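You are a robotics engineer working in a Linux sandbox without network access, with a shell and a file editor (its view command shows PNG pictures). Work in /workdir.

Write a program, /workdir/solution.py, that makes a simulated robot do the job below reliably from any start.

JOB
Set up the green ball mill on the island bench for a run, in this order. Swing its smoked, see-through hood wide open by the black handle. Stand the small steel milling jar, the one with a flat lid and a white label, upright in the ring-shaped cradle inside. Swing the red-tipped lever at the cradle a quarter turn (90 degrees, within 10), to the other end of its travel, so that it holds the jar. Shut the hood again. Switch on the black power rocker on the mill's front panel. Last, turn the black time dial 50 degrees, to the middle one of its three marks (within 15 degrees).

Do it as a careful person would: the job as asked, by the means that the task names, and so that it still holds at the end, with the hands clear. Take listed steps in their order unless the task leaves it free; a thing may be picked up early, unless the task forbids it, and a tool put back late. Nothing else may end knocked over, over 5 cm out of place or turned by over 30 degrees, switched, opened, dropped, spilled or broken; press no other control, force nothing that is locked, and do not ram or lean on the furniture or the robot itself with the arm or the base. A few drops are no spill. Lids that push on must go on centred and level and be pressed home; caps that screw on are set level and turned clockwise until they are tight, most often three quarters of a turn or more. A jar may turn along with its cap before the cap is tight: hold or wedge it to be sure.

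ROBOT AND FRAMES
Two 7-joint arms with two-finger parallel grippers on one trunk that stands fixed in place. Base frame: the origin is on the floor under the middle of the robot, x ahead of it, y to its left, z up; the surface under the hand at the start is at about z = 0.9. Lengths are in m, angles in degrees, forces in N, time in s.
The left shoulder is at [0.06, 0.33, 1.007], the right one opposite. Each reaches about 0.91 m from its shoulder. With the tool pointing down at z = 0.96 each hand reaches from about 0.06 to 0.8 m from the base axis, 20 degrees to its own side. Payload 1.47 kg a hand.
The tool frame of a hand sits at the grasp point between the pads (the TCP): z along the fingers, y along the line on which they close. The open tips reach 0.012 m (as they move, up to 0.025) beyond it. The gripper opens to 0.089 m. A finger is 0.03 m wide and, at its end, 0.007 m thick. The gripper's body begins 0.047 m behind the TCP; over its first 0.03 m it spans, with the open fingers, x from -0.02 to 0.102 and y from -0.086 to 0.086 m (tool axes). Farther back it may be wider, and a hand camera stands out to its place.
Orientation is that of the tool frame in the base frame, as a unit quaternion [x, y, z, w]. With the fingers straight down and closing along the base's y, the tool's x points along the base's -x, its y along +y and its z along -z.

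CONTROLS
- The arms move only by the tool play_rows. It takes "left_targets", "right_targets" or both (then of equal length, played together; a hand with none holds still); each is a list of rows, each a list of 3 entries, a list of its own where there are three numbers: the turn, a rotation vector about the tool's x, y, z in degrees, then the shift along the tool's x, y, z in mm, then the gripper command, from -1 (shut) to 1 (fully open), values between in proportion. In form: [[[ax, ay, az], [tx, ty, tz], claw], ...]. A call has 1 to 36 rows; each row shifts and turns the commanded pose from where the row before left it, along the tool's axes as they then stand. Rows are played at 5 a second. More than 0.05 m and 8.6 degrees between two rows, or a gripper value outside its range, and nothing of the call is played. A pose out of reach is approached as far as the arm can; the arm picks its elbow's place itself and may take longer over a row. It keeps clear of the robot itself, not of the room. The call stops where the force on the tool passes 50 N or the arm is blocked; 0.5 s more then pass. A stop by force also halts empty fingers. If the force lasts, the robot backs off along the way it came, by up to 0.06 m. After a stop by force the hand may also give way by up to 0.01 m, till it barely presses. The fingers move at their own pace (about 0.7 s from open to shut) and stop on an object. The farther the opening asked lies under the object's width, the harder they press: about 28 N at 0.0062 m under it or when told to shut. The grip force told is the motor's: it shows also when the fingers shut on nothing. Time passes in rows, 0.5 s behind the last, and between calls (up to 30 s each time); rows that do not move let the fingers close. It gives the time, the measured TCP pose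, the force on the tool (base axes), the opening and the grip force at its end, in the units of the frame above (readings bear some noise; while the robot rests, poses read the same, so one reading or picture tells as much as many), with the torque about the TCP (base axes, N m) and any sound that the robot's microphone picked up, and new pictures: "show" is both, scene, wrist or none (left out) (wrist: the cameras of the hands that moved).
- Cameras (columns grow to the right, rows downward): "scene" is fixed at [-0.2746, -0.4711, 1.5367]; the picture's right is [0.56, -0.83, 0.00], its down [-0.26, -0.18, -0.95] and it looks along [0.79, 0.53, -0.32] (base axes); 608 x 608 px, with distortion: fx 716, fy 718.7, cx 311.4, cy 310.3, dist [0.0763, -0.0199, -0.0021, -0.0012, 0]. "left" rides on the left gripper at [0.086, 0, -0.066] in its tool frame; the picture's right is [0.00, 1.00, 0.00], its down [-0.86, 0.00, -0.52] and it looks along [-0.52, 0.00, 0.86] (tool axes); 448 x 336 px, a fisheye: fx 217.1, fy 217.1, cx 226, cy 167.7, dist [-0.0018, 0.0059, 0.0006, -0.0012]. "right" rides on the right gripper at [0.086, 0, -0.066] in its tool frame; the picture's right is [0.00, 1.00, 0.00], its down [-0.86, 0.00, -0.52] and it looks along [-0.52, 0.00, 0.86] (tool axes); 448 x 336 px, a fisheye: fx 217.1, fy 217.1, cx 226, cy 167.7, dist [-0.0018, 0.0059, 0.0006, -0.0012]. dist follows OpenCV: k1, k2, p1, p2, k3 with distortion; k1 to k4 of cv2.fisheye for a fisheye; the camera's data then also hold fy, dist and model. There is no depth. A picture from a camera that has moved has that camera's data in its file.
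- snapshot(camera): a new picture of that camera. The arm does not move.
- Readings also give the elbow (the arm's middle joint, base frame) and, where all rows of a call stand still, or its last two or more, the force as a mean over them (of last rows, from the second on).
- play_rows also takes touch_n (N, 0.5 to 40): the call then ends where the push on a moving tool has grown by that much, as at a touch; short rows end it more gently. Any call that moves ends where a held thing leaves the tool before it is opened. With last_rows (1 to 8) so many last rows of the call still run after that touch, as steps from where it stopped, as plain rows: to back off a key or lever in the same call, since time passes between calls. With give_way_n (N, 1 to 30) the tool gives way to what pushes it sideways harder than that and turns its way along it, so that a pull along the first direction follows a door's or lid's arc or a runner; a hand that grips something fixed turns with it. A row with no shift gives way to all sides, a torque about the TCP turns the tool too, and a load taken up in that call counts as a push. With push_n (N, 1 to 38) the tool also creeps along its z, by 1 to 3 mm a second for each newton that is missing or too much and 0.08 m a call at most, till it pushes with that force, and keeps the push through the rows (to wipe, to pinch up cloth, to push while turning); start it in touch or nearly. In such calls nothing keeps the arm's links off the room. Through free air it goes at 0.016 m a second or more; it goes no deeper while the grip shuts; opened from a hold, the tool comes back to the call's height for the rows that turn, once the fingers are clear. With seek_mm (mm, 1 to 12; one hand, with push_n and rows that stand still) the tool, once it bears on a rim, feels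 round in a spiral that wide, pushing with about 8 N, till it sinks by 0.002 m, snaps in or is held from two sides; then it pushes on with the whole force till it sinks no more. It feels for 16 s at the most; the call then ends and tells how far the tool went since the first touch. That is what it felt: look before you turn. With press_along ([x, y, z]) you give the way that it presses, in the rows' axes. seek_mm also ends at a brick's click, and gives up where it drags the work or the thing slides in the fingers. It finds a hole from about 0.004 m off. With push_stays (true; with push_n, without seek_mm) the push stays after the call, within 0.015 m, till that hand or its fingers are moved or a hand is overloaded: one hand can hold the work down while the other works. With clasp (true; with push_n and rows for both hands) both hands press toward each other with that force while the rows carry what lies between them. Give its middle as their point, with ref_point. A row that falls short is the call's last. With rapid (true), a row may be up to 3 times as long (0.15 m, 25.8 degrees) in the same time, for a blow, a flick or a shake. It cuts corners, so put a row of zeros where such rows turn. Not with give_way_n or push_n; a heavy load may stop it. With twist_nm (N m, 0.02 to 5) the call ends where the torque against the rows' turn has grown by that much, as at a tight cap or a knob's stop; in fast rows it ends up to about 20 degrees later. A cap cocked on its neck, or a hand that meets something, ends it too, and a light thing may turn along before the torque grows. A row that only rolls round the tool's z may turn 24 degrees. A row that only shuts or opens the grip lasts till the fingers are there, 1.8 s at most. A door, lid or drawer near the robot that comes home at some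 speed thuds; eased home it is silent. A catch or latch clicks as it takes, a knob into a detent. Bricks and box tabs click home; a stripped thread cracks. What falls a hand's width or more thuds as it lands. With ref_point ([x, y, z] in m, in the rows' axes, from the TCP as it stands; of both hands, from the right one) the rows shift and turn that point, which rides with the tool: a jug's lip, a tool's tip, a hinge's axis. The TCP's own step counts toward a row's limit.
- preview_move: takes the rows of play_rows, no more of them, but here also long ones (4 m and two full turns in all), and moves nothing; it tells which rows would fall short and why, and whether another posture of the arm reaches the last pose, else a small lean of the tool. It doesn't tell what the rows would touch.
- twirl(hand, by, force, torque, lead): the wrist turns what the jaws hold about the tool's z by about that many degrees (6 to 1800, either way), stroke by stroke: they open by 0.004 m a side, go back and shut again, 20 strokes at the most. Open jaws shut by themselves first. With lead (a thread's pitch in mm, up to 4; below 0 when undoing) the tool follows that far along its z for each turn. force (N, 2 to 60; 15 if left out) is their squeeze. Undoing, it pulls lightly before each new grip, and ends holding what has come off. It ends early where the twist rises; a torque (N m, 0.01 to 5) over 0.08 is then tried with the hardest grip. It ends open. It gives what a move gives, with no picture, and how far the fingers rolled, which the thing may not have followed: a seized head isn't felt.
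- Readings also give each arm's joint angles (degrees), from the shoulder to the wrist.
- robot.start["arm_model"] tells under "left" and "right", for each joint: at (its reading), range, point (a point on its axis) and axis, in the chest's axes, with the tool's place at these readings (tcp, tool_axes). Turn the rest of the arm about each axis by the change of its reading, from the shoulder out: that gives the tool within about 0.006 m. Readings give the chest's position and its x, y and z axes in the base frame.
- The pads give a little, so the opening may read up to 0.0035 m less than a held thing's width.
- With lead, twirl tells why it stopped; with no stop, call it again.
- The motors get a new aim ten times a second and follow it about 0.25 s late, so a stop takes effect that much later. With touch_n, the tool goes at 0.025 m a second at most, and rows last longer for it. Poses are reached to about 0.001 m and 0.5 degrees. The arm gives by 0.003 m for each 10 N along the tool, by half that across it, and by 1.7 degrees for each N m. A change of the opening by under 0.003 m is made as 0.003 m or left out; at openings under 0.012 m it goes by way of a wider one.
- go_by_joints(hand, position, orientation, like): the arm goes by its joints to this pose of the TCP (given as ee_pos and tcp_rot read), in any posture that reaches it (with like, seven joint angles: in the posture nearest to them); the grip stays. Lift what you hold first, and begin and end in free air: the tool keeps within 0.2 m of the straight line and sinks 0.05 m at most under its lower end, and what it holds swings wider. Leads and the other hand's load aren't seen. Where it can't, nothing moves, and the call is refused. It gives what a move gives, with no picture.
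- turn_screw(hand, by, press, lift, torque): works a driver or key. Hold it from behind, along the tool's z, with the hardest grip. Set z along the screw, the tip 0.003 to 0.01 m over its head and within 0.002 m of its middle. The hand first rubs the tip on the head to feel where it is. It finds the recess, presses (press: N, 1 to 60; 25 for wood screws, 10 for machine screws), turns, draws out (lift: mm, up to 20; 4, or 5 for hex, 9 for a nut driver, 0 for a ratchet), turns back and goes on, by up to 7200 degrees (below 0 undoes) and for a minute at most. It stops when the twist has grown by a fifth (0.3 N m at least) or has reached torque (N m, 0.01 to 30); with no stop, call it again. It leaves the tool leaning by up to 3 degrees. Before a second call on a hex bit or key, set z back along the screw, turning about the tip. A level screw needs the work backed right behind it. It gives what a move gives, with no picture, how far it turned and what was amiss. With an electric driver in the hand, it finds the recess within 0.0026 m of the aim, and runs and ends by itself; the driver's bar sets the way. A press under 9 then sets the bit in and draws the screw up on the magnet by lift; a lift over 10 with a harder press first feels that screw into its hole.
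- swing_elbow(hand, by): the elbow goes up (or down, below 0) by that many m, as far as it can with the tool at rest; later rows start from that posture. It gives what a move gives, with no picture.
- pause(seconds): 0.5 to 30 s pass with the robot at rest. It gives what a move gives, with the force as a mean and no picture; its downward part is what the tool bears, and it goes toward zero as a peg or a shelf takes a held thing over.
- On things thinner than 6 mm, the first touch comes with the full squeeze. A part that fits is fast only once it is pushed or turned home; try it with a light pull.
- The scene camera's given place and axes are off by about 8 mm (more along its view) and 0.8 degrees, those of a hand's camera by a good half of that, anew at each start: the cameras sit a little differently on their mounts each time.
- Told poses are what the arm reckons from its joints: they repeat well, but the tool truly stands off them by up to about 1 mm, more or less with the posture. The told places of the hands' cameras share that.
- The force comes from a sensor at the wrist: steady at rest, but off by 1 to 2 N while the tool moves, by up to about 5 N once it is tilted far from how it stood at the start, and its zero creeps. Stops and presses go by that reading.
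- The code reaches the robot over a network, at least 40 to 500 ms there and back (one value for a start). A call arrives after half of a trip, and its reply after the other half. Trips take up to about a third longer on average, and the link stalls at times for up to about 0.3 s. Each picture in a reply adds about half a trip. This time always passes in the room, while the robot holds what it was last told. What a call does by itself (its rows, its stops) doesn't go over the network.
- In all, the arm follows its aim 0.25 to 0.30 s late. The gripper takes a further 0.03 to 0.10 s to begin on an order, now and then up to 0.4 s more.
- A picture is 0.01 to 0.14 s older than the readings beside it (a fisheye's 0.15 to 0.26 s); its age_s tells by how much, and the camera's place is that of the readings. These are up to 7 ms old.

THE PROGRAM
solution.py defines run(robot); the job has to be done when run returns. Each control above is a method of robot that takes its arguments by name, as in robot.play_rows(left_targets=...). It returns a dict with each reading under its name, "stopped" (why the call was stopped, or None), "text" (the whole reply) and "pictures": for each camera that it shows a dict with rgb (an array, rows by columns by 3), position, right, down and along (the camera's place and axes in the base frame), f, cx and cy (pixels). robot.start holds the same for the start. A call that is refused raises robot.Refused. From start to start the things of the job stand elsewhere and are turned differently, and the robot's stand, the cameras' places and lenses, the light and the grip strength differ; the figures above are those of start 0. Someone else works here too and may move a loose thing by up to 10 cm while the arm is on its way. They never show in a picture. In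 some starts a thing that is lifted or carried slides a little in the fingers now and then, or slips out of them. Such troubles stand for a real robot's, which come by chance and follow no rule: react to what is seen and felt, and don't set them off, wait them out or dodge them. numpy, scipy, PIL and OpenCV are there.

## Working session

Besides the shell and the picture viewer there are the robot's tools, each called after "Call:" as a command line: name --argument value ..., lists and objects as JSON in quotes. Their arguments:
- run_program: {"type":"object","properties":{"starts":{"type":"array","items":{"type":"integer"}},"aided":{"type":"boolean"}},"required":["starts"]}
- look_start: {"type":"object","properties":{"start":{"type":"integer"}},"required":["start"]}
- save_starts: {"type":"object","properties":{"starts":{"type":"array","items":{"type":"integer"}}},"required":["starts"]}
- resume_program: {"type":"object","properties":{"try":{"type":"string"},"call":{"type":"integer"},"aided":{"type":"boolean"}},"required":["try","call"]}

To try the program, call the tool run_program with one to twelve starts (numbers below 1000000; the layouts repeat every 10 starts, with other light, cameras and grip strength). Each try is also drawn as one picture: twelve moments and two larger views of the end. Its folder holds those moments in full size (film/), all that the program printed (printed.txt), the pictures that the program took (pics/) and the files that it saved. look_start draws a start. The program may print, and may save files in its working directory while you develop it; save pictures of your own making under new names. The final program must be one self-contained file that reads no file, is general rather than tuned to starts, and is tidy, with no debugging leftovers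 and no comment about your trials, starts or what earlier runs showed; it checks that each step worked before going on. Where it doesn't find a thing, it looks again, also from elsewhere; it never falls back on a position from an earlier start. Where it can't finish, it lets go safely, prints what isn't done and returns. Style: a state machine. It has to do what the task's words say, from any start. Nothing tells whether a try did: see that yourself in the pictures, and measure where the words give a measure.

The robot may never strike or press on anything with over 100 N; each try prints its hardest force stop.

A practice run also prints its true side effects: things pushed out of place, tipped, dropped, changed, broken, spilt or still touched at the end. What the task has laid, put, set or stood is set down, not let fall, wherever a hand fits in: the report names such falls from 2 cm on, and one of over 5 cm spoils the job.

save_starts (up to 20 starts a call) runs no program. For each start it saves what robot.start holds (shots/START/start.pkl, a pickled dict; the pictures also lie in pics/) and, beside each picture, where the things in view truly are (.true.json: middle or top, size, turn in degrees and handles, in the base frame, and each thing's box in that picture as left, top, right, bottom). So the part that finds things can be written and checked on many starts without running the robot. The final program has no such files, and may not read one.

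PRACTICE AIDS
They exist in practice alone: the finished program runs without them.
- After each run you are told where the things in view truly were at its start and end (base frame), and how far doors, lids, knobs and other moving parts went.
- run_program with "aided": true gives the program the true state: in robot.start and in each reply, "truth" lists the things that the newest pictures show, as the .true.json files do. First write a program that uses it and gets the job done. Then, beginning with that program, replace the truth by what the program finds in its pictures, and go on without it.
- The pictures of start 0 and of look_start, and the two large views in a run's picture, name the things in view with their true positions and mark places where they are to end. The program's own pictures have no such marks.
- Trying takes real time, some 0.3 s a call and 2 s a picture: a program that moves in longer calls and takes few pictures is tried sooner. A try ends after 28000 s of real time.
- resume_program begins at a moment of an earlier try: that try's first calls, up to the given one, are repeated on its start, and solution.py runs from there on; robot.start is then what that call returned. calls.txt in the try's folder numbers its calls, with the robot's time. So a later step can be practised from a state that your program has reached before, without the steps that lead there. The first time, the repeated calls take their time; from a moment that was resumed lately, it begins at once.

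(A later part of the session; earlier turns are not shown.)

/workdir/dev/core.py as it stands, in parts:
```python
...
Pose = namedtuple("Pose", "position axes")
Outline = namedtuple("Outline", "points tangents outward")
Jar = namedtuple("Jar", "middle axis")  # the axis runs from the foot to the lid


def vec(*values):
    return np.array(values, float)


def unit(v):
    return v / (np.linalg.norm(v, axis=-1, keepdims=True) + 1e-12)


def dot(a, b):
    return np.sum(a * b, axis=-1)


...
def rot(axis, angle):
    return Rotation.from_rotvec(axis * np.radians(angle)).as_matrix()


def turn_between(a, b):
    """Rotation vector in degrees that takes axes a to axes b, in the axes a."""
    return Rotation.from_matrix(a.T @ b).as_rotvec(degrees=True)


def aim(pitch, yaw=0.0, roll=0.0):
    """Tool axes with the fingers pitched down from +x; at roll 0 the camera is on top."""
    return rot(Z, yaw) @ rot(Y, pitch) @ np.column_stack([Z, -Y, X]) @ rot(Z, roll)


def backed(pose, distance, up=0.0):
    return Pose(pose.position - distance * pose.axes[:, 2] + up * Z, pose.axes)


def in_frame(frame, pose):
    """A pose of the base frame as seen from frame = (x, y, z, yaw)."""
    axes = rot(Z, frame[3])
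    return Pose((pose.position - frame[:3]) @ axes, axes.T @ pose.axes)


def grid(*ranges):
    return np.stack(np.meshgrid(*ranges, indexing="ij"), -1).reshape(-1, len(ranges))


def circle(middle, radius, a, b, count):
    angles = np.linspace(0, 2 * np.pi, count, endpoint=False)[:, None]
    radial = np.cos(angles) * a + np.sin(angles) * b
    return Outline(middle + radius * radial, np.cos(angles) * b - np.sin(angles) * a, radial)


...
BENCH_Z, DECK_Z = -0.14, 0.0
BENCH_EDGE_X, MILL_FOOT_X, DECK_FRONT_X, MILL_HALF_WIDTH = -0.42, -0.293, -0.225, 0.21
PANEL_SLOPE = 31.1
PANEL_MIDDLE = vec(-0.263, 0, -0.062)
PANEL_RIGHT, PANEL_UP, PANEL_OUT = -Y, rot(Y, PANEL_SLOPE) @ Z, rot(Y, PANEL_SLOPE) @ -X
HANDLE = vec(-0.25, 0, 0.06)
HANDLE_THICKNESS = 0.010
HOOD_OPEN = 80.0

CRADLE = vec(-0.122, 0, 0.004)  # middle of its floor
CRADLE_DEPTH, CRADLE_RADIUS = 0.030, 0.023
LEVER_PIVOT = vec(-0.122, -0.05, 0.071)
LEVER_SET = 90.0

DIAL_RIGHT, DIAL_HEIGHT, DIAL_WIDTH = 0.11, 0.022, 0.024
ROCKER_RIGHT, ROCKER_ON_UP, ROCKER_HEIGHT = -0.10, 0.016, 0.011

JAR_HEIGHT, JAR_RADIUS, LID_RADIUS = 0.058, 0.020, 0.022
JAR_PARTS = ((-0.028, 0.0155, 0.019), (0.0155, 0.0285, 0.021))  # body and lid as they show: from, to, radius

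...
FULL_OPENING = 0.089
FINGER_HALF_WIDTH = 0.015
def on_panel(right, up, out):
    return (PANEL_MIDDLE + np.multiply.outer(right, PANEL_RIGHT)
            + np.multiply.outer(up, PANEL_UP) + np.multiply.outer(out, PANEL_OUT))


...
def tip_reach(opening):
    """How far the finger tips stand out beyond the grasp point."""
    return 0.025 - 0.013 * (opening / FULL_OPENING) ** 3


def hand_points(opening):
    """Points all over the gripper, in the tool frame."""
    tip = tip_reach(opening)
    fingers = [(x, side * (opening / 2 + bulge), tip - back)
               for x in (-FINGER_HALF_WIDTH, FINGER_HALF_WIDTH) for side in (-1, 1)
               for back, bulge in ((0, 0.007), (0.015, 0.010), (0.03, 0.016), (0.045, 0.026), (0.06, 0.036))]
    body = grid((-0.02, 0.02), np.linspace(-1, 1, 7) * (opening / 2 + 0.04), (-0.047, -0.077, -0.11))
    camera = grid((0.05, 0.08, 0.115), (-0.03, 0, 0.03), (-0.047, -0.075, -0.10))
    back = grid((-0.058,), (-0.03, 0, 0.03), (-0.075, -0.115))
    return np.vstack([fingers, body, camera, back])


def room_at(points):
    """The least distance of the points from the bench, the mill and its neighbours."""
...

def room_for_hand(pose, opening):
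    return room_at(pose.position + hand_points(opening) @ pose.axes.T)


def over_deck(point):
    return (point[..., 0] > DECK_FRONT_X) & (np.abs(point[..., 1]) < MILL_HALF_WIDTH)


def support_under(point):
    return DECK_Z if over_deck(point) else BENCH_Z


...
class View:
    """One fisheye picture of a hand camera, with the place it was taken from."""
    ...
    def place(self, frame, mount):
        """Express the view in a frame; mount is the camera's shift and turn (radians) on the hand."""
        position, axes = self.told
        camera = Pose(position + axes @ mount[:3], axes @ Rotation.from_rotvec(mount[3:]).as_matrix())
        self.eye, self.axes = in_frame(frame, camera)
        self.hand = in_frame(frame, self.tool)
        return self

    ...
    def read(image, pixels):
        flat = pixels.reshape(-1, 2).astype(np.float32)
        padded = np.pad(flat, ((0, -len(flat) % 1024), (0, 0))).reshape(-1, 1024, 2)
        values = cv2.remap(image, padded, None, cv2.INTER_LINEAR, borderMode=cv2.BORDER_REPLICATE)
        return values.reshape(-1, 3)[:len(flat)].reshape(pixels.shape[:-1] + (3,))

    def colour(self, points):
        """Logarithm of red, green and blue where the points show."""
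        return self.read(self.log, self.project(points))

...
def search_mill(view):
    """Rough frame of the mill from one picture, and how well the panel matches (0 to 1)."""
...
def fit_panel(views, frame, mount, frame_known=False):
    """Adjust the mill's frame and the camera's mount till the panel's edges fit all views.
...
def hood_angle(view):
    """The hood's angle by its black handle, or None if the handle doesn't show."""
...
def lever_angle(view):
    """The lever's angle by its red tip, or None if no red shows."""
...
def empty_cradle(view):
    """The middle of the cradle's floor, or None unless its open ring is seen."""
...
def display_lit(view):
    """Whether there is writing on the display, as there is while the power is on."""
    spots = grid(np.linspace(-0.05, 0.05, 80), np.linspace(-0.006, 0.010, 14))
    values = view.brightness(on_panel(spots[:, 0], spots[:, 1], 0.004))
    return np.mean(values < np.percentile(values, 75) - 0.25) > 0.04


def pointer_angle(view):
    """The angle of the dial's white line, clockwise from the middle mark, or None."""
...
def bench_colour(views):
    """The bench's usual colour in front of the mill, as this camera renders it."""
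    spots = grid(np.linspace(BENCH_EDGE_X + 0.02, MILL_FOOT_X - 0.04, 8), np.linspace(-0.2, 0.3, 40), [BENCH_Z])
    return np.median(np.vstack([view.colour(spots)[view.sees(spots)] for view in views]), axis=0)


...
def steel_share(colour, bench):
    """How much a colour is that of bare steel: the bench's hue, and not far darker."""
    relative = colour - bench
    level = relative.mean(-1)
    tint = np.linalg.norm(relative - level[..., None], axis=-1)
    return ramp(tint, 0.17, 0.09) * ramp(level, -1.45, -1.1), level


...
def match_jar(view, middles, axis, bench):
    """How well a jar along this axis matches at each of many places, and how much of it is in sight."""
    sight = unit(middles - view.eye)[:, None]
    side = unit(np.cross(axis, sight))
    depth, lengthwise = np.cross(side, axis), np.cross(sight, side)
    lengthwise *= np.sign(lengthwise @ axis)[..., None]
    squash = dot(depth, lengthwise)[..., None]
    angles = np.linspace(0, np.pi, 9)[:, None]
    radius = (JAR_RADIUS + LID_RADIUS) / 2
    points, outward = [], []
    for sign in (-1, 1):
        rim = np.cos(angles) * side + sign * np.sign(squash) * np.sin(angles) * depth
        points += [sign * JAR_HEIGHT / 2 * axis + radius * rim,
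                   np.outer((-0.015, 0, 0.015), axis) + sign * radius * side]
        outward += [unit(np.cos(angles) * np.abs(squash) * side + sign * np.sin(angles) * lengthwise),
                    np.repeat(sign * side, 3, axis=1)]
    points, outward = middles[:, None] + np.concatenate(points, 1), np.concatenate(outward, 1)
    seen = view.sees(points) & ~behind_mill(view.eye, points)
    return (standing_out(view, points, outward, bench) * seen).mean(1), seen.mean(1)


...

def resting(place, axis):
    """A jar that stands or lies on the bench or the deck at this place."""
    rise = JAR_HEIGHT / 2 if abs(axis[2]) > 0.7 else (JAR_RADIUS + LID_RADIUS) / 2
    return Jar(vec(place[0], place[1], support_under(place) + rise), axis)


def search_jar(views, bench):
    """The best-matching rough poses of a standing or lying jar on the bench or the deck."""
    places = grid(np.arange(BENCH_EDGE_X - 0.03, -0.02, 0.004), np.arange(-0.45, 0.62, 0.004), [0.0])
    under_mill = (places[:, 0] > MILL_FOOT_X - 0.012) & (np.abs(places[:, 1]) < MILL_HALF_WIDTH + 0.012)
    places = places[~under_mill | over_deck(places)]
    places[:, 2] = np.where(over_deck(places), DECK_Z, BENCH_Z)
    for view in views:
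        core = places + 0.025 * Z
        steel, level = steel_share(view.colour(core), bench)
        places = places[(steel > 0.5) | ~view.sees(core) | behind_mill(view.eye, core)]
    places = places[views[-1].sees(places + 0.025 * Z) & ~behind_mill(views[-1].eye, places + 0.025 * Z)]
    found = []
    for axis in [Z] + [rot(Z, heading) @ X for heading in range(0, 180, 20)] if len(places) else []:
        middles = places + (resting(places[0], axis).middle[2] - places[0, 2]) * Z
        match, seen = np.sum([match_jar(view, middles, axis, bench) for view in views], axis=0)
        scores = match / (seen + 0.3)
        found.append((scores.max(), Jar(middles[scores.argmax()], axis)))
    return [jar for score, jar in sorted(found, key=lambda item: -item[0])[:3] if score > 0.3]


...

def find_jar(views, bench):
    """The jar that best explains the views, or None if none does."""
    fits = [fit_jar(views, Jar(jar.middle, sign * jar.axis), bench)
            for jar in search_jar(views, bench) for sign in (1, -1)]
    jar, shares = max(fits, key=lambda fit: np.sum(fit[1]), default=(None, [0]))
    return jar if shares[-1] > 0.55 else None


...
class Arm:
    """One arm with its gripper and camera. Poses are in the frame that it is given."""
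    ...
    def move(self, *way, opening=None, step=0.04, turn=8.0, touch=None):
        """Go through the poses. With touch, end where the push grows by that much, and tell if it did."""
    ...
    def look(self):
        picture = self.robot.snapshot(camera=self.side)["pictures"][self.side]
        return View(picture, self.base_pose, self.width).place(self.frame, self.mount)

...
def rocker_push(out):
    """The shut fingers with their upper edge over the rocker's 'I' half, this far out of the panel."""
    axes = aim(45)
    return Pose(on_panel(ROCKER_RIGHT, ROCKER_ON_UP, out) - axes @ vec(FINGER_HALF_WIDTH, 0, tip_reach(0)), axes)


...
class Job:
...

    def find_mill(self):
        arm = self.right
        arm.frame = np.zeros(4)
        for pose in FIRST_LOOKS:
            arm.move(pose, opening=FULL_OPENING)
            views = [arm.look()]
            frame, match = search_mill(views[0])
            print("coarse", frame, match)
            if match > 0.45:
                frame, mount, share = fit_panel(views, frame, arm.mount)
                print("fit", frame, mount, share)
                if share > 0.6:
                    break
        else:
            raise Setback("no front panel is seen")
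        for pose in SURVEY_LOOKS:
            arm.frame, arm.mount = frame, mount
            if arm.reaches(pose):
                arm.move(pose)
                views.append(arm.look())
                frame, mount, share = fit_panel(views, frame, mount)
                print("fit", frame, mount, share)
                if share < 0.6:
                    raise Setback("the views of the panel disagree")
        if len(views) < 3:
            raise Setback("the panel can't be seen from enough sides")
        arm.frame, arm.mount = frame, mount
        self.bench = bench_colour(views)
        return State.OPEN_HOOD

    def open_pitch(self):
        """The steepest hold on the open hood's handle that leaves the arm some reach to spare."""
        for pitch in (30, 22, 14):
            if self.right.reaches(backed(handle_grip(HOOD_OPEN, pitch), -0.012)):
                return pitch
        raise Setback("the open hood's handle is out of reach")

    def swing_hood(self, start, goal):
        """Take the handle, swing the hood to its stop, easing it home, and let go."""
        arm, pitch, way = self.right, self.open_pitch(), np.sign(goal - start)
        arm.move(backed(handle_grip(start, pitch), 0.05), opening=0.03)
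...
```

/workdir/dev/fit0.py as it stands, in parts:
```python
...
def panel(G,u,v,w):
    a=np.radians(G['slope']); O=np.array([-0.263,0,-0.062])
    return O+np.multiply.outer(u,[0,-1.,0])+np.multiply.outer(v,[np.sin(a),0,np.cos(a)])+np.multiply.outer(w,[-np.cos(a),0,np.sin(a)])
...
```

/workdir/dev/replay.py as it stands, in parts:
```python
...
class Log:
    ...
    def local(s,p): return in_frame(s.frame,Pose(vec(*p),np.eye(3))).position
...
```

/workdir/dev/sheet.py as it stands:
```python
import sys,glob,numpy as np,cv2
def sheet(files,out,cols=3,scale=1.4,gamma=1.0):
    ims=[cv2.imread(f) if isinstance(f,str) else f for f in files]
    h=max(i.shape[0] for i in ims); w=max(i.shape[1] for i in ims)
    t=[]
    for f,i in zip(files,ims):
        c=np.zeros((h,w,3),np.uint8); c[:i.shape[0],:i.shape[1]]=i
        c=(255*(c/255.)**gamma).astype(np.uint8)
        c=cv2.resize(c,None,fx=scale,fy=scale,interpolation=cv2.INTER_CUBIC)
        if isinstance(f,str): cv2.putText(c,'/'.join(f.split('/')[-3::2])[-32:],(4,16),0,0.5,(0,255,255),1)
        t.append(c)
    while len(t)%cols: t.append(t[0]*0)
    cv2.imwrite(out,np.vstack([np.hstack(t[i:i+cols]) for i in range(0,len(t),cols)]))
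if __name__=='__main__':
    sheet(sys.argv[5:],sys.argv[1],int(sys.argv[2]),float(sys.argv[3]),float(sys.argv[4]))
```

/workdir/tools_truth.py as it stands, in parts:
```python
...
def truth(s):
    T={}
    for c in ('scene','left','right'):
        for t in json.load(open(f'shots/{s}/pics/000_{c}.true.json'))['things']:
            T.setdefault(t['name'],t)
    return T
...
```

View /workdir/v/a.png

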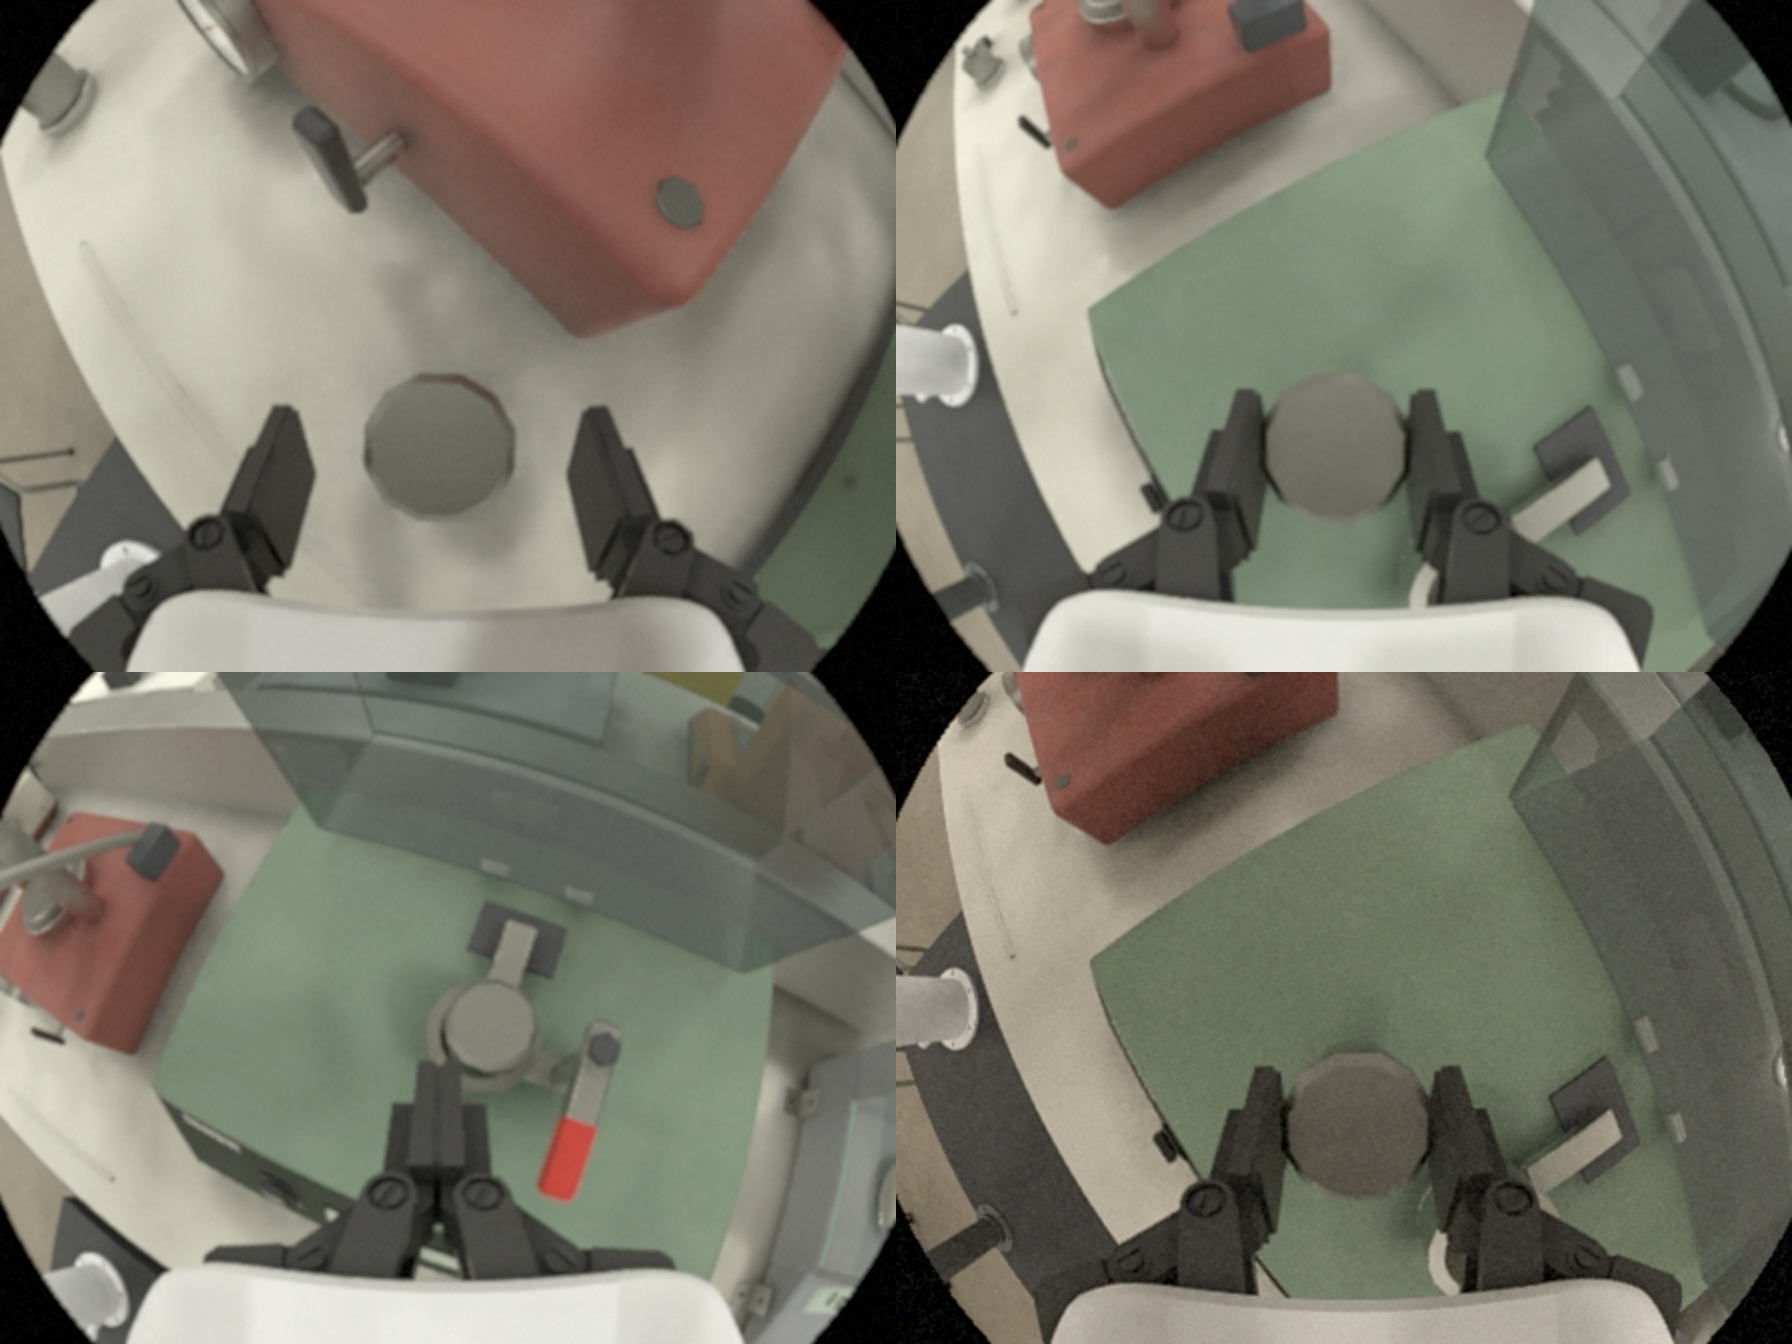

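```bash
cd /workdir && grep '^fit' runs/008_start24/dev.txt | tail -1; cat > /tmp/exp.py <<'E'

def run(robot):
    arm=Arm(robot,'right'); arm.frame=vec(FRAME); arm.opening=0
    for k in range(22):
        arm.move(rocker_push(ROCKER_HEIGHT+0.004-0.0007*k), step=0.001)
        r=arm.reading; p=arm.pose; edge=p.position+p.axes@vec(0.015,0,0.025)
        print(k, round(((edge-PANEL_MIDDLE)@PANEL_OUT)*1000,1), round(((edge-PANEL_MIDDLE)@PANEL_UP)*1000,1), r['right_wrist_force'], r['right_wrist_torque'], [l for l in r['text'].split('\n') if l.startswith('heard')], r['stopped'])
        if np.linalg.norm(r['right_wrist_force'])>25: break
    arm.move(rocker_push(0.05),step=0.02); arm.look()
E
python3 - <<'E'
import re
l=[x for x in open('/workdir/runs/008_start24/dev.txt') if x.startswith('fit')][-1]
fr=re.findall(r'\[(.*?)\]',l)[0].split()
open('/workdir/solution.py','w').write(open('/workdir/dev/core.py').read()+open('/tmp/exp.py').read().replace('FRAME',','.join(fr)))
E
sed -n 84,88p runs/008_start24/calls.txt | cut -c1-150
```

```text
fit [ 0.7723 -0.0911  1.0411 -0.1316] [0.0024 0.0012 0.0024 0.0027 0.0085 0.0042] 0.9527027027027027
84 152.7 s snapshot
85 154.5 s play_rows
86 157.5 s play_rows
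87 159.2 s play_rows
88 159.4 s snapshot
```

Call:
resume_program --try "runs/008_start24" --call 85 --aided true

```text
start 24: the program ran to its end; ended at 174 s after 15 calls; force stops 0; side effects: none; picture: runs/009_start24/film.png
truly, at the start (base frame, m): mill hood middle [0.662, -0.09, 1.103], turned to -0.0 degrees (shut 0.0, open 80.0); milling jar middle [0.398, 0.058, 0.929], turned 178.0 degrees; ball mill power switch middle [0.506, 0.01, 0.987], turned to -7.0 degrees (shut -7.0, open 7.0); ball mill time dial middle [0.5, -0.2, 0.984], turned to 0.0 degrees (shut 0.0, open 100.0); pellet press pump handle middle [0.569, 0.27, 1.182], turned to -0.0 degrees (shut 0.0, open 30.0); pellet press release valve middle [0.506, 0.35, 0.957], turned to 90.0 degrees (shut 0.0, open 90.0); ball mill start button middle [0.508, -0.262, 0.986], slid to -0.0 (shut 0.0, open 0.003); pellet press ram middle [0.65, 0.41, 1.016], slid to -0.0 (shut 0.0, open 0.012); stirring rod middle [0.39, 0.35, 0.903], turned -88.0 degrees; powder vial middle [0.41, -0.467, 0.93], turned -90.0 degrees; micro spatula middle [0.41, -0.174, 0.901], turned -84.0 degrees; pellet die middle [0.42, 0.6, 0.935], turned -90.0 degrees; lab balance tare button middle [0.526, -0.63, 0.961], slid to -0.0 (shut 0.0, open 0.002)
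truly, at the end (base frame, m): mill hood middle [0.662, -0.09, 1.103], turned to -0.0 degrees (shut 0.0, open 80.0); milling jar middle [0.65, -0.09, 1.073], turned -169.0 degrees; ball mill power switch middle [0.506, 0.01, 0.988], turned to 7.0 degrees (shut -7.0, open 7.0); ball mill time dial middle [0.5, -0.2, 0.984], turned to 0.0 degrees (shut 0.0, open 100.0); micro spatula middle [0.41, -0.174, 0.901], turned -84.0 degrees; ball mill start button middle [0.508, -0.262, 0.986], slid to -0.0 (shut 0.0, open 0.003); pellet press pump handle middle [0.569, 0.27, 1.182], turned to -0.0 degrees (shut 0.0, open 30.0); pellet press release valve middle [0.506, 0.35, 0.957], turned to 90.0 degrees (shut 0.0, open 90.0); stirring rod middle [0.39, 0.35, 0.903], turned -88.0 degrees; pellet press ram middle [0.65, 0.41, 1.016], slid to -0.0 (shut 0.0, open 0.012)
truly, parts that move: mill hood turns from 0 (shut) to 80 (open) degrees: -0 at the start, -0 to 80 on the way, -0 at the end; ball mill power switch turns from -7 (shut) to 7 (open) degrees: -7 at the start, -7 to 7 on the way, 7 at the end; ball mill time dial turns from 0 (shut) to 100 (open) degrees: 0 at the start, 0 to 0 on the way, 0 at the end; pellet press pump handle turns from 0 (shut) to 30 (open) degrees: -0 at the start, -0 to -0 on the way, -0 at the end; pellet press release valve turns from 0 (shut) to 90 (open) degrees: 90 at the start, 90 to 90 on the way, 90 at the end; ball mill start button slides from 0 (shut) to 3 (open) mm: -0 at the start, -0 to -0 on the way, -0 at the end; pellet press ram slides from 0 (shut) to 12 (open) mm: -0 at the start, -0 to -0 on the way, -0 at the end; lab balance tare button slides from 0 (shut) to 2 (open) mm: -0 at the start, -0 to -0 on the way, -0 at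 the end
0 15.2 15.9 [0.0, -0.2, -0.2] [0.02, -0.03, 0.02] [] None
1 14.0 15.3 [0.2, 0.0, -0.4] [0.01, -0.02, 0.0] [] None
2 13.8 17.0 [0.1, -0.1, -0.5] [0.02, -0.05, 0.01] [] None
3 12.7 15.3 [0.1, -0.2, -0.2] [0.01, -0.01, 0.02] [] None
4 12.4 15.6 [-1.4, -0.8, -0.2] [0.01, -0.01, 0.0] [] None
5 12.3 15.8 [-2.8, -1.2, 0.5] [-0.01, 0.03, -0.05] [] None
6 12.0 15.9 [-4.3, -1.2, 0.5] [0.02, 0.01, 0.01] [] None
7 9.7 17.1 [-3.6, -2.3, 2.5] [0.01, -0.04, -0.03] ['heard: click'] None
8 9.6 17.1 [-4.4, -2.9, 4.3] [0.0, -0.06, -0.06] [] None
9 9.6 17.0 [-5.5, -3.5, 5.9] [-0.03, -0.14, -0.1] [] None
10 9.6 17.1 [-9.7, -6.1, 9.9] [-0.03, -0.21, -0.17] [] None
11 9.6 17.1 [-14.4, -9.5, 14.2] [-0.03, -0.31, -0.24] [] None
12 9.5 17.1 [-21.0, -12.0, 18.7] [-0.08, -0.34, -0.35] [] None
```

```bash
cd /workdir && cp dev/core.py dev/core_v1.py && python3 - <<'E'
s=open('dev/core.py').read()

def sub(a,b,count=1):
    global s
    assert s.count(a)>=1,a
    s=s.replace(a,b,count)

sub('''Jar = namedtuple("Jar", "middle axis")  # the axis runs from the foot to the lid
''','''Jar = namedtuple("Jar", "middle axis")  # the axis runs from the foot to the lid
Grip = namedtuple("Grip", "pitch yaw opening")
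''')
sub('''HANDLE_THICKNESS = 0.010
''','''HANDLE_WIDTHS = (0.006, 0.014)  # what the jaws read on it
''')
sub('''CRADLE_DEPTH, CRADLE_RADIUS = 0.030, 0.023
''','''CRADLE_DEPTH, CRADLE_RADIUS, CRADLE_WALL = 0.030, 0.023, 0.008
''')
sub('''DIAL_RIGHT, DIAL_HEIGHT, DIAL_WIDTH = 0.11, 0.022, 0.024
''','''DIAL_RIGHT, DIAL_HEIGHT, DIAL_WIDTHS, DIAL_TURN = 0.11, 0.022, (0.018, 0.028), 50.0
''')
sub('''JAR_HEIGHT, JAR_RADIUS, LID_RADIUS = 0.058, 0.020, 0.022
''','''JAR_HEIGHT, JAR_RADIUS, JAR_WIDTHS = 0.058, 0.021, (0.034, 0.062)
''')
sub('''    radius = (JAR_RADIUS + LID_RADIUS) / 2
    points, outward = [], []''','''    points, outward = [], []''')
sub('''sign * JAR_HEIGHT / 2 * axis + radius * rim,''','''sign * JAR_HEIGHT / 2 * axis + JAR_RADIUS * rim,''')
sub('''axis) + sign * radius * side]''','''axis) + sign * JAR_RADIUS * side]''')
sub('''    back = grid((-0.058,), (-0.03, 0, 0.03), (-0.075, -0.115))
    return np.vstack([fingers, body, camera, back])''','''    back = grid((-0.058,), (-0.03, 0, 0.03), (-0.075, -0.115))
    wrist = [circle(-behind * Z, 0.05, X, Y, 8).points for behind in (0.15, 0.19, 0.23)]
    return np.vstack([fingers, body, camera, back, *wrist])''')
sub('''def room_for_hand(pose, opening):
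    return room_at(pose.position + hand_points(opening) @ pose.axes.T)


def over_deck(point):
    return (point[..., 0] > DECK_FRONT_X) & (np.abs(point[..., 1]) < MILL_HALF_WIDTH)


def support_under(point):
    return DECK_Z if over_deck(point) else BENCH_Z
''','''def room_for_hand(way, opening):
    """The least room that the hand has on its way through these poses."""
    points = hand_points(opening)
    return min(room_at(pose.position + points @ pose.axes.T) for pose in way[:1] + cut_up(way, 0.02, 12))


def over_deck(point):
    return (point[..., 0] > DECK_FRONT_X) & (np.abs(point[..., 1]) < MILL_HALF_WIDTH)


def support_under(point):
    """The height of the cradle's rim, the deck or the bench, whichever lies under the point."""
    on_rim = np.linalg.norm(point[..., :2] - CRADLE[:2], axis=-1) < CRADLE_RADIUS + CRADLE_WALL
    return np.where(on_rim, CRADLE[2] + CRADLE_DEPTH, np.where(over_deck(point), DECK_Z, BENCH_Z))
''')
sub('''def in_frame(frame, pose):''','''def cut_up(way, step, turn):
    """The poses after the first of a way, with more between them so that no step or turn is longer."""
    poses = []
    for start, end in zip(way, way[1:]):
        shift, twist = end.position - start.position, turn_between(start.axes, end.axes)
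        count = max(1, int(np.ceil(max(np.linalg.norm(shift) / step, np.linalg.norm(twist) / turn))))
        poses += [Pose(start.position + share * shift, start.axes @ rot(twist, share))
                  for share in np.arange(1, count + 1) / count]
    return poses


def in_frame(frame, pose):''')
sub('''def resting(place, axis):
    """A jar that stands or lies on the bench or the deck at this place."""
    rise = JAR_HEIGHT / 2 if abs(axis[2]) > 0.7 else (JAR_RADIUS + LID_RADIUS) / 2
    return Jar(vec(place[0], place[1], support_under(place) + rise), axis)
''','''def stands(axis):
    """Whether a jar with this axis stands, on its foot or on its lid."""
    return abs(axis[2]) > 0.7


def rise(axis):
    """How high a resting jar's middle is above what bears it."""
    return JAR_HEIGHT / 2 if stands(axis) else JAR_RADIUS
''')
sub('np.arange(BENCH_EDGE_X - 0.03, -0.02, 0.004)','np.arange(BENCH_EDGE_X, -0.02, 0.004)')
sub('''    places[:, 2] = np.where(over_deck(places), DECK_Z, BENCH_Z)
    for view in views:
        core = places + 0.025 * Z
        steel, level = steel_share(view.colour(core), bench)
''','''    places[:, 2] = support_under(places)
    for view in views:
        core = places + 0.025 * Z
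        steel = steel_share(view.colour(core), bench)[0]
''')
sub('''        middles = places + (resting(places[0], axis).middle[2] - places[0, 2]) * Z
''','''        middles = places + rise(axis) * Z
''')
head=s[:s.index('def find_jar(views, bench):')]
tail='''def spot_jar(views, bench):
    """The jar that best explains the views, or None unless each of them bears it out."""
    fits = [fit_jar(views, Jar(jar.middle, sign * jar.axis), bench)
            for jar in search_jar(views, bench) for sign in (1, -1)]
    jar, shares = max(fits, key=lambda fit: np.mean(fit[1]) + 0.05 * fit[0].axis[2], default=(None, [0]))
    return jar if min(shares) > 0.5 else None


def jar_in_cradle(view, cradle, bench):
    seated = Jar(cradle + JAR_HEIGHT / 2 * Z, Z)
    jar, (share,) = fit_jar([view], seated, bench)
    return share > 0.55 and np.linalg.norm(jar.middle - seated.middle) < 0.007


# ---------------------------------------------------------------- arms

class Setback(Exception):
    """A step did not go as it should."""


class Arm:
    """One arm with its gripper and camera. Poses are in the frame that it is given."""

    def __init__(self, robot, side):
        self.robot, self.side, self.reading = robot, side, robot.start
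        self.frame, self.mount = np.zeros(4), np.zeros(6)
        self.opening = self.width

    def told(self, name):
        return self.reading[f"{self.side}_{name}"]

    @property
    def base_pose(self):
        return Pose(vec(*self.told("ee_pos")), Rotation.from_quat(self.told("tcp_rot")).as_matrix())

    @property
    def pose(self):
        return in_frame(self.frame, self.base_pose)

    @property
    def width(self):
        return self.told("width")

    def holds(self, widths):
        return self.opening == 0 and widths[0] < self.width < widths[1]

    def rows(self, poses):
        """The rows that lead through the poses from where the hand is, and one that stands still."""
        claw = float(np.clip(2 * self.opening / FULL_OPENING - 1, -1, 1))
        rows = [[turn_between(a.axes, b.axes).tolist(), (1000 * (b.position - a.position) @ a.axes).tolist(), claw]
                for a, b in zip([self.pose] + poses, poses)]
        return {f"{self.side}_targets": rows + [[[0, 0, 0], [0, 0, 0], claw]]}

    def reaches(self, *way):
        poses = cut_up([self.pose, *way], step=0.2, turn=46)
        return "fall short" not in self.robot.preview_move(**self.rows(poses))["text"]

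    def move(self, *way, opening=None, step=0.04, turn=8.0, touch=None):
        """Go through the poses. With touch, end where the push grows by that much, and tell if it did."""
        self.opening = self.opening if opening is None else opening
        poses = cut_up([self.pose, *way], step, turn)
        while poses:
            now, poses = poses[:35], poses[35:]
            self.reading = self.robot.play_rows(**self.rows(now), **({"touch_n": touch} if touch else {}))
            if self.reading["stopped"] and touch:
                return True
            if self.reading["stopped"]:
                raise Setback(self.reading["stopped"])
            if (np.linalg.norm(self.pose.position - now[-1].position) > 0.015
                    or np.linalg.norm(turn_between(self.pose.axes, now[-1].axes)) > 7):
                raise Setback(f"the {self.side} arm fell short of its pose")
            poses = cut_up([self.pose, *poses], step + 0.002, turn + 0.5)
        return False

    def grip(self, opening):
        self.opening = opening
        self.reading = self.robot.play_rows(**self.rows([]))

    def let_go(self):
        """Open the fingers a little if they hold something, and draw back."""
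        if self.holds((0.004, FULL_OPENING)):
            self.grip(self.width + 0.016)
        self.move(backed(self.pose, 0.05), step=0.015)

    def look(self):
        picture = self.robot.snapshot(camera=self.side)["pictures"][self.side]
        return View(picture, self.base_pose, self.width).place(self.frame, self.mount)

    def turn_to(self, goal):
        """Turn in place to these axes; a wide roll goes the way that unwinds the wrist."""
        model = self.robot.start["arm_model"][self.side]
        unwinding = -np.sign(self.told("joint angles")[6] * np.dot(model["axis"][6], model["tool_axes"][2]))
        position, axes = self.pose
        roll = np.degrees(np.arctan2(goal[:, 0] @ axes[:, 1], goal[:, 0] @ axes[:, 0]))
        if abs(roll) > 90 and np.sign(roll) != unwinding:
            roll += 360 * unwinding
        self.move(Pose(position, axes @ rot(Z, roll / 2)), Pose(position, goal))


# ---------------------------------------------------------------- poses of the work

def handle_grip(angle, open_pitch):
    """The hand on the handle at this angle of the hood: one finger above the bar, one below."""
    axes = aim(20 + (open_pitch - 20) * angle / HOOD_OPEN, 0, -90) @ rot(Y, -12)
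    return backed(Pose(rot(Y, angle) @ (HANDLE - 0.005 * Y), axes), 0.012)


def lever_push(angle):
    """The shut fingers with their tips against the lever's red end, at this angle of the lever."""
    pitch, axes = 25, aim(25, 45)
    swing = rot(Z, -angle)
    way = swing @ Y
    lead = 0.007 * abs(way @ axes[:, 1]) + 0.009 * np.tan(np.radians(pitch)) * abs(way @ unit(X + Y))
    lower_edge = LEVER_PIVOT + swing @ vec(-0.05, -0.0075, -0.0045) - lead * way
    return Pose(lower_edge - axes @ vec(-FINGER_HALF_WIDTH, 0, tip_reach(0)), axes)


def rocker_push(out):
    """The shut fingers with their upper edge over the rocker's 'I' half, this far out of the panel."""
    axes = aim(45)
    return Pose(on_panel(ROCKER_RIGHT, ROCKER_ON_UP, out) - axes @ vec(FINGER_HALF_WIDTH, 0, tip_reach(0)), axes)


def dial_grip(roll):
    return Pose(on_panel(DIAL_RIGHT, 0, DIAL_HEIGHT + 0.009), aim(PANEL_SLOPE, 0, roll))


RAISED = {"left": vec(0.24, 0.46, 1.33), "right": vec(0.26, -0.36, 1.33)}  # these four in the base frame
RIGHT_ASIDE = Pose(vec(0.28, -0.48, 1.31), aim(65, -10))
LEFT_AHEAD = Pose(vec(0.27, 0.08, 1.30), aim(60, -15))
FIRST_LOOKS = [Pose(vec(0.32, -0.12, 1.22), aim(45, yaw)) for yaw in (0, 30, -30)] + [
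    Pose(vec(0.34, -0.05, 1.33), aim(55))]

SURVEY_LOOKS = [Pose(vec(-0.35, 0.00, 0.06), aim(42)),
                Pose(vec(-0.36, 0.12, 0.02), aim(18, -15, 25)),
                Pose(vec(-0.34, 0.04, 0.09), aim(45, 30, -20)),
                backed(handle_grip(0, 20), 0.07)]
DECK_LOOKS = [Pose(vec(-0.185, 0.0, 0.135), aim(42, 20)),
              Pose(vec(-0.250, 0.0, 0.110), aim(35, 10))]
JAR_LOOKS = [Pose(vec(-0.32, 0.00, 0.10), aim(48, 15)),
             Pose(vec(-0.34, 0.19, 0.05), aim(45, 35)),
             Pose(vec(-0.37, 0.29, 0.02), aim(40, 45)),
             Pose(vec(-0.26, 0.13, 0.13), aim(45, 20)),
             Pose(vec(-0.31, -0.12, 0.12), aim(50, -15))]
DIAL_LOOKS = [Pose(on_panel(0.07, 0.02, 0.10), aim(35, -10)), backed(dial_grip(0), 0.045)]
HIGH_IN_FRONT = Pose(vec(-0.31, 0.0, 0.17), aim(45, 10))
LOW_IN_FRONT = Pose(vec(-0.36, 0.16, 0.0), aim(50, 20))
BESIDE_OPEN_HOOD = Pose(vec(-0.17, 0.0, 0.28), aim(30, 0, -70))


# ---------------------------------------------------------------- ways of handling the jar

DECK_SPOT = vec(-0.16, 0.13, DECK_Z)  # a bare place beside the cradle
CARRY_HEIGHT = 0.05  # of the jar's middle above what lies under it
SEATING_YAW = 75  # the fingers then pass beside the lever's hub


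def gripped_by_ends(jar, yaw):
    return abs(jar.axis @ rot(Z, yaw) @ Y) > 0.7


def jar_grip(jar, pitch, yaw):
    """The hand on the jar; a standing one is held high enough for the fingers to clear the cradle's rim."""
    if stands(jar.axis):
        point = jar.middle + (JAR_HEIGHT / 2 - 0.008) * Z
    else:
        point = jar.middle + 0.003 * Z + (0 if gripped_by_ends(jar, yaw) else 0.012) * jar.axis
    return backed(Pose(point, aim(pitch, yaw)), 0.014)


def way_to_jar(jar, grip):
    pose = jar_grip(jar, grip.pitch, grip.yaw)
    return [backed(pose, 0.05, up=0.02), backed(pose, 0.03), pose]


def in_hand(jar, pose):
    """The jar as seen from the tool frame."""
    return Jar((jar.middle - pose.position) @ pose.axes, jar.axis @ pose.axes)


def carrying(held, middle, axes):
    """The hand's pose that puts a held jar's middle there."""
    return Pose(middle - axes @ held.middle, axes)


def way_to_deck(jar, held, grip):
    """The way of a held jar to just above the deck's bare spot. It keeps low, and far from the bench's edge."""
    x, y, _ = jar.middle
    if over_deck(jar.middle):
        height = CARRY_HEIGHT if y > 0.05 else LEVER_PIVOT[2] + CARRY_HEIGHT
        stations = [(x, y, height, grip.yaw), (*DECK_SPOT[:2], height, 45)]
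    else:
        low, lane, corner = BENCH_Z + CARRY_HEIGHT, MILL_FOOT_X - 0.042, MILL_HALF_WIDTH + 0.05
        stations = [(x, y, low, grip.yaw), (lane, y, low, grip.yaw), (lane, corner, low, 25),
                    (MILL_FOOT_X, corner, low, 30), (MILL_FOOT_X, corner, CARRY_HEIGHT, 30)]
    return [carrying(held, vec(*place), aim(grip.pitch, yaw))
            for *place, yaw in stations + [(*DECK_SPOT[:2], CARRY_HEIGHT, 45)]]


def way_round(held, pitch, yaw, roll):
    """The way of a held jar above the deck's bare spot as the hand takes up this pitch, yaw and roll."""
    return [carrying(held, DECK_SPOT + CARRY_HEIGHT * Z, aim(pitch, yaw, share * roll))
            for share in np.linspace(0, 1, 5 if roll else 1)]


def on_deck(held, axes):
    return carrying(held, DECK_SPOT + rise(axes @ held.axis) * Z, axes)


def ranked_grips(jar, pitches):
    """The grips on the jar that leave the hand room, each with its cost, the best first."""
    if stands(jar.axis):
        yaws = np.arange(-30, 91, 15)
    else:
        yaws = (np.degrees(np.arctan2(jar.axis[1], jar.axis[0])) + 60) % 90 + vec(-60, 30)
    ranked = []
    for pitch, yaw, spare in product(pitches, yaws, (0.036, 0.022)):
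        width = JAR_HEIGHT if gripped_by_ends(jar, yaw) else 2 * JAR_RADIUS
        grip = Grip(pitch, yaw, min(width + spare, FULL_OPENING))
        way = way_to_jar(jar, grip)
        room = room_for_hand(way, grip.opening)
        if room > 0.003 and room_for_hand(way_to_deck(jar, in_hand(jar, way[-1]), grip), width) > 0.003:
            cost = abs(pitch - 60) + 0.1 * abs(yaw - 40) - 200 * spare + 1000 * max(0.018 - room, 0)
            ranked.append((cost, grip))
    return sorted(ranked)


def work_left(axis):
    """Roughly how often a jar with this axis must yet be put down before it stands on its foot.

    A lying one is stood up by a grip from its lid's end and half a roll of the hand,
    so it lies best with the lid toward the arm.
    """
    if stands(axis):
        return 0 if axis[2] > 0 else 4
    return 1 + np.arccos(np.clip(axis @ rot(Z, 25) @ -X, -1, 1)) / (np.pi / 2)


def ranked_turns(jar):
    """Grips, each with a last pitch, yaw and roll, that leave the jar better placed on the deck; the best first."""
    ranked, taken = [], set()
    for cost, grip in ranked_grips(jar, (60, 45, 35)):
        if grip[:2] not in taken:
            taken.add(grip[:2])
            held = in_hand(jar, jar_grip(jar, grip.pitch, grip.yaw))
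            for roll, yaw in product((0, 180, -180), range(-60, 121, 20)):
                ending = (90 - grip.pitch if roll else grip.pitch, yaw, roll)
                work = work_left(aim(*ending) @ held.axis)
                if work < work_left(jar.axis) + (-0.1 if over_deck(jar.middle) else 0.1):
                    ranked.append((100 * work + cost + 0.4 * abs(yaw - 25) + 0.1 * abs(roll), grip, ending))
    return [plan[1:] for plan in sorted(ranked)]


# ---------------------------------------------------------------- the job

class State(Enum):
    RAISE_HANDS = "raise the hands"
    FIND_MILL = "find the mill"
    OPEN_HOOD = "open the hood"
    CHECK_CRADLE = "see what is in the cradle"
    FIND_JAR = "find the jar"
    TURN_JAR = "turn the jar upright"
    PICK_JAR = "pick up the jar"
    SEAT_JAR = "stand the jar in the cradle"
    SWING_LEVER = "swing the lever"
    SHUT_HOOD = "shut the hood"
    SWITCH_ON = "switch on the power"
    CHANGE_HANDS = "bring the left hand to the panel"
    TURN_DIAL = "turn the time dial"
    CLEAR_HANDS = "take the hands away"
    DONE = "done"


STEPS_ASKED = (State.OPEN_HOOD, State.SEAT_JAR, State.SWING_LEVER, State.SHUT_HOOD, State.SWITCH_ON, State.TURN_DIAL)
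JAR_STATES = (State.FIND_JAR, State.TURN_JAR, State.PICK_JAR, State.SEAT_JAR)
MOST_SETBACKS, MOST_VISITS = 4, 16  # for each state


class Job:
    """Each state is a method that does its step, checks it and names the next state."""

    def __init__(self, robot):
        self.robot = robot
        self.left, self.right = Arm(robot, "left"), Arm(robot, "right")
        self.visits, self.setbacks = Counter(), Counter()
        self.bench = self.cradle = self.jar = self.grip = self.held = None

    def run(self):
        state = State.RAISE_HANDS
        while state is not State.DONE and self.visits[state] < MOST_VISITS:
            self.visits[state] += 1
            try:
                state = getattr(self, state.name.lower())()
            except (Setback, self.robot.Refused) as why:
                print(f"Could not {state.value}: {why}")
                self.make_safe(self.left if state is State.TURN_DIAL else self.right)
                self.setbacks[state] += 1
                if self.setbacks[state] >= MOST_SETBACKS:
                    break
                state = State.CHECK_CRADLE if state in JAR_STATES else state
        undone = [step.value for step in list(State)[list(State).index(state):] if step in STEPS_ASKED]
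        print(f"Not done: {', '.join(undone)}." if undone else "The mill is set up for a run.")

    def make_safe(self, arm):
        """Set the jar down if it is held, let go and draw back."""
        try:
            if arm is self.right and arm.holds(JAR_WIDTHS):
                arm.move(backed(arm.pose, 0, up=BENCH_Z - arm.pose.position[2]), step=0.004, touch=5)
            arm.let_go()
        except (Setback, self.robot.Refused) as why:
            print(f"Could not draw back: {why}")

    # ------------------------------------------------------------ finding the mill

    def raise_hands(self):
        for arm in (self.left, self.right):
            position, axes = arm.pose
            arm.move(Pose(vec(*position[:2], max(position[2], 1.31)), axes), Pose(RAISED[arm.side], axes))
            arm.turn_to(aim(90))
        return State.FIND_MILL

    def find_mill(self):
        arm = self.right
        arm.frame = np.zeros(4)
        for pose in np.roll(FIRST_LOOKS_ORDER, 0):
            pass

'''
tail=tail[:tail.index("    def find_mill(self):")]+'''    def find_mill(self):
        arm, tries = self.right, self.setbacks[State.FIND_MILL]
        arm.frame = np.zeros(4)
        for pose in FIRST_LOOKS[tries:] + FIRST_LOOKS[:tries]:
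            arm.move(pose, opening=FULL_OPENING)
            views = [arm.look()]
            frame, match = search_mill(views[0])
            if match > 0.45:
                frame, mount, share = fit_panel(views, frame, np.zeros(6))
                if share > 0.6:
                    break
        else:
            raise Setback("no front panel is seen")
        for pose in SURVEY_LOOKS:
            arm.frame, arm.mount = frame, mount
            if arm.reaches(pose):
                arm.move(pose)
                views.append(arm.look())
                frame, mount, share = fit_panel(views, frame, mount)
                if share < 0.6:
                    raise Setback("the views of the panel disagree")
        if len(views) < 3:
            raise Setback("the panel can't be seen from enough sides")
        arm.frame, arm.mount = frame, mount
        self.bench = bench_colour(views)
        return State.OPEN_HOOD

    # ------------------------------------------------------------ the hood

    def see_hood(self):
        """The hood's angle, seen from here or else from farther off."""
        angle = hood_angle(self.right.look())
        for pose in (backed(handle_grip(a, 20), 0.09) for a in (50, 25, 0)):
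            if angle is None:
                self.right.move(pose)
                angle = hood_angle(self.right.look())
        if angle is None:
            raise Setback("the hood's handle is not seen")
        return np.clip(angle, 0, HOOD_OPEN)

    def swing_hood(self, goal, force):
        """Take the handle, swing the hood to a stop, easing it home with this force, and let go."""
        arm, way = self.right, np.sign(goal - HOOD_OPEN / 2)
        start = self.see_hood()
        pitch = next((p for p in (30, 22) if arm.reaches(backed(handle_grip(HOOD_OPEN, p), -0.012))), 14)
        arm.move(backed(handle_grip(start, pitch), 0.05), opening=0.03)
        if arm.move(handle_grip(start, pitch), step=0.008, touch=8):
            raise Setback("the fingers met something at the handle")
        arm.grip(0)
        if not arm.holds(HANDLE_WIDTHS):
            raise Setback("the fingers missed the handle")
        near = goal - way * min(6, abs(goal - start))
        arm.move(*(handle_grip(a, pitch) for a in np.linspace(start, near, 2 + int(abs(near - start) / 2.3))[1:]))
        arm.move(*(handle_grip(a, pitch) for a in np.linspace(near, goal + 3 * way, 26)[1:]), touch=force)
        arm.let_go()
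        if abs(self.see_hood() - goal) > (3 if goal else 1):
            raise Setback("the hood is not at its stop")

    def open_hood(self):
        self.swing_hood(HOOD_OPEN, force=8 + 8 * self.setbacks[State.OPEN_HOOD])
        self.right.move(BESIDE_OPEN_HOOD)
        return State.CHECK_CRADLE

    def shut_hood(self):
        if not self.setbacks[State.SHUT_HOOD]:
            self.right.move(BESIDE_OPEN_HOOD, opening=0.03)
        self.swing_hood(0, force=8 + 8 * self.setbacks[State.SHUT_HOOD])
        return State.SWITCH_ON

    # ------------------------------------------------------------ the jar

    def travel(self, goal, opening):
        """Take the empty right hand to a pose, by a detour if the straight way is tight."""
        arm = self.right
        if arm.pose.axes[2, 0] < 0:
            arm.move(backed(arm.pose, 0, up=0.04))
            arm.turn_to(aim(55, 25))
        enough = min(0.015, room_for_hand([arm.pose], opening), room_for_hand([goal], opening)) - 0.002
        detours = [[], [LOW_IN_FRONT], [HIGH_IN_FRONT], [LOW_IN_FRONT, HIGH_IN_FRONT], [HIGH_IN_FRONT, LOW_IN_FRONT]]
        detour = max(detours, key=lambda via: min(room_for_hand([arm.pose, *via, goal], opening), enough))
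        arm.move(*detour, goal, opening=opening)

    def views_from(self, poses):
        """Go to those of the poses that are free and in reach, one by one, and look from each."""
        for pose in poses:
            if room_for_hand([pose], FULL_OPENING) > 0.01 and self.right.reaches(pose):
                self.travel(pose, FULL_OPENING)
                yield self.right.look()

    def check_cradle(self):
        for view in self.views_from(DECK_LOOKS):
            cradle = empty_cradle(view)
            if cradle is not None:
                self.cradle = cradle
                return State.FIND_JAR
            if self.cradle is not None and jar_in_cradle(view, self.cradle, self.bench):
                return State.SWING_LEVER
        if self.cradle is None:
            raise Setback("the cradle's ring is not seen")
        return State.FIND_JAR

    def find_jar(self):
        here = self.right.pose.position
        for first in self.views_from(sorted(JAR_LOOKS, key=lambda pose: np.linalg.norm(pose.position - here))):
            guess = spot_jar([first], self.bench)
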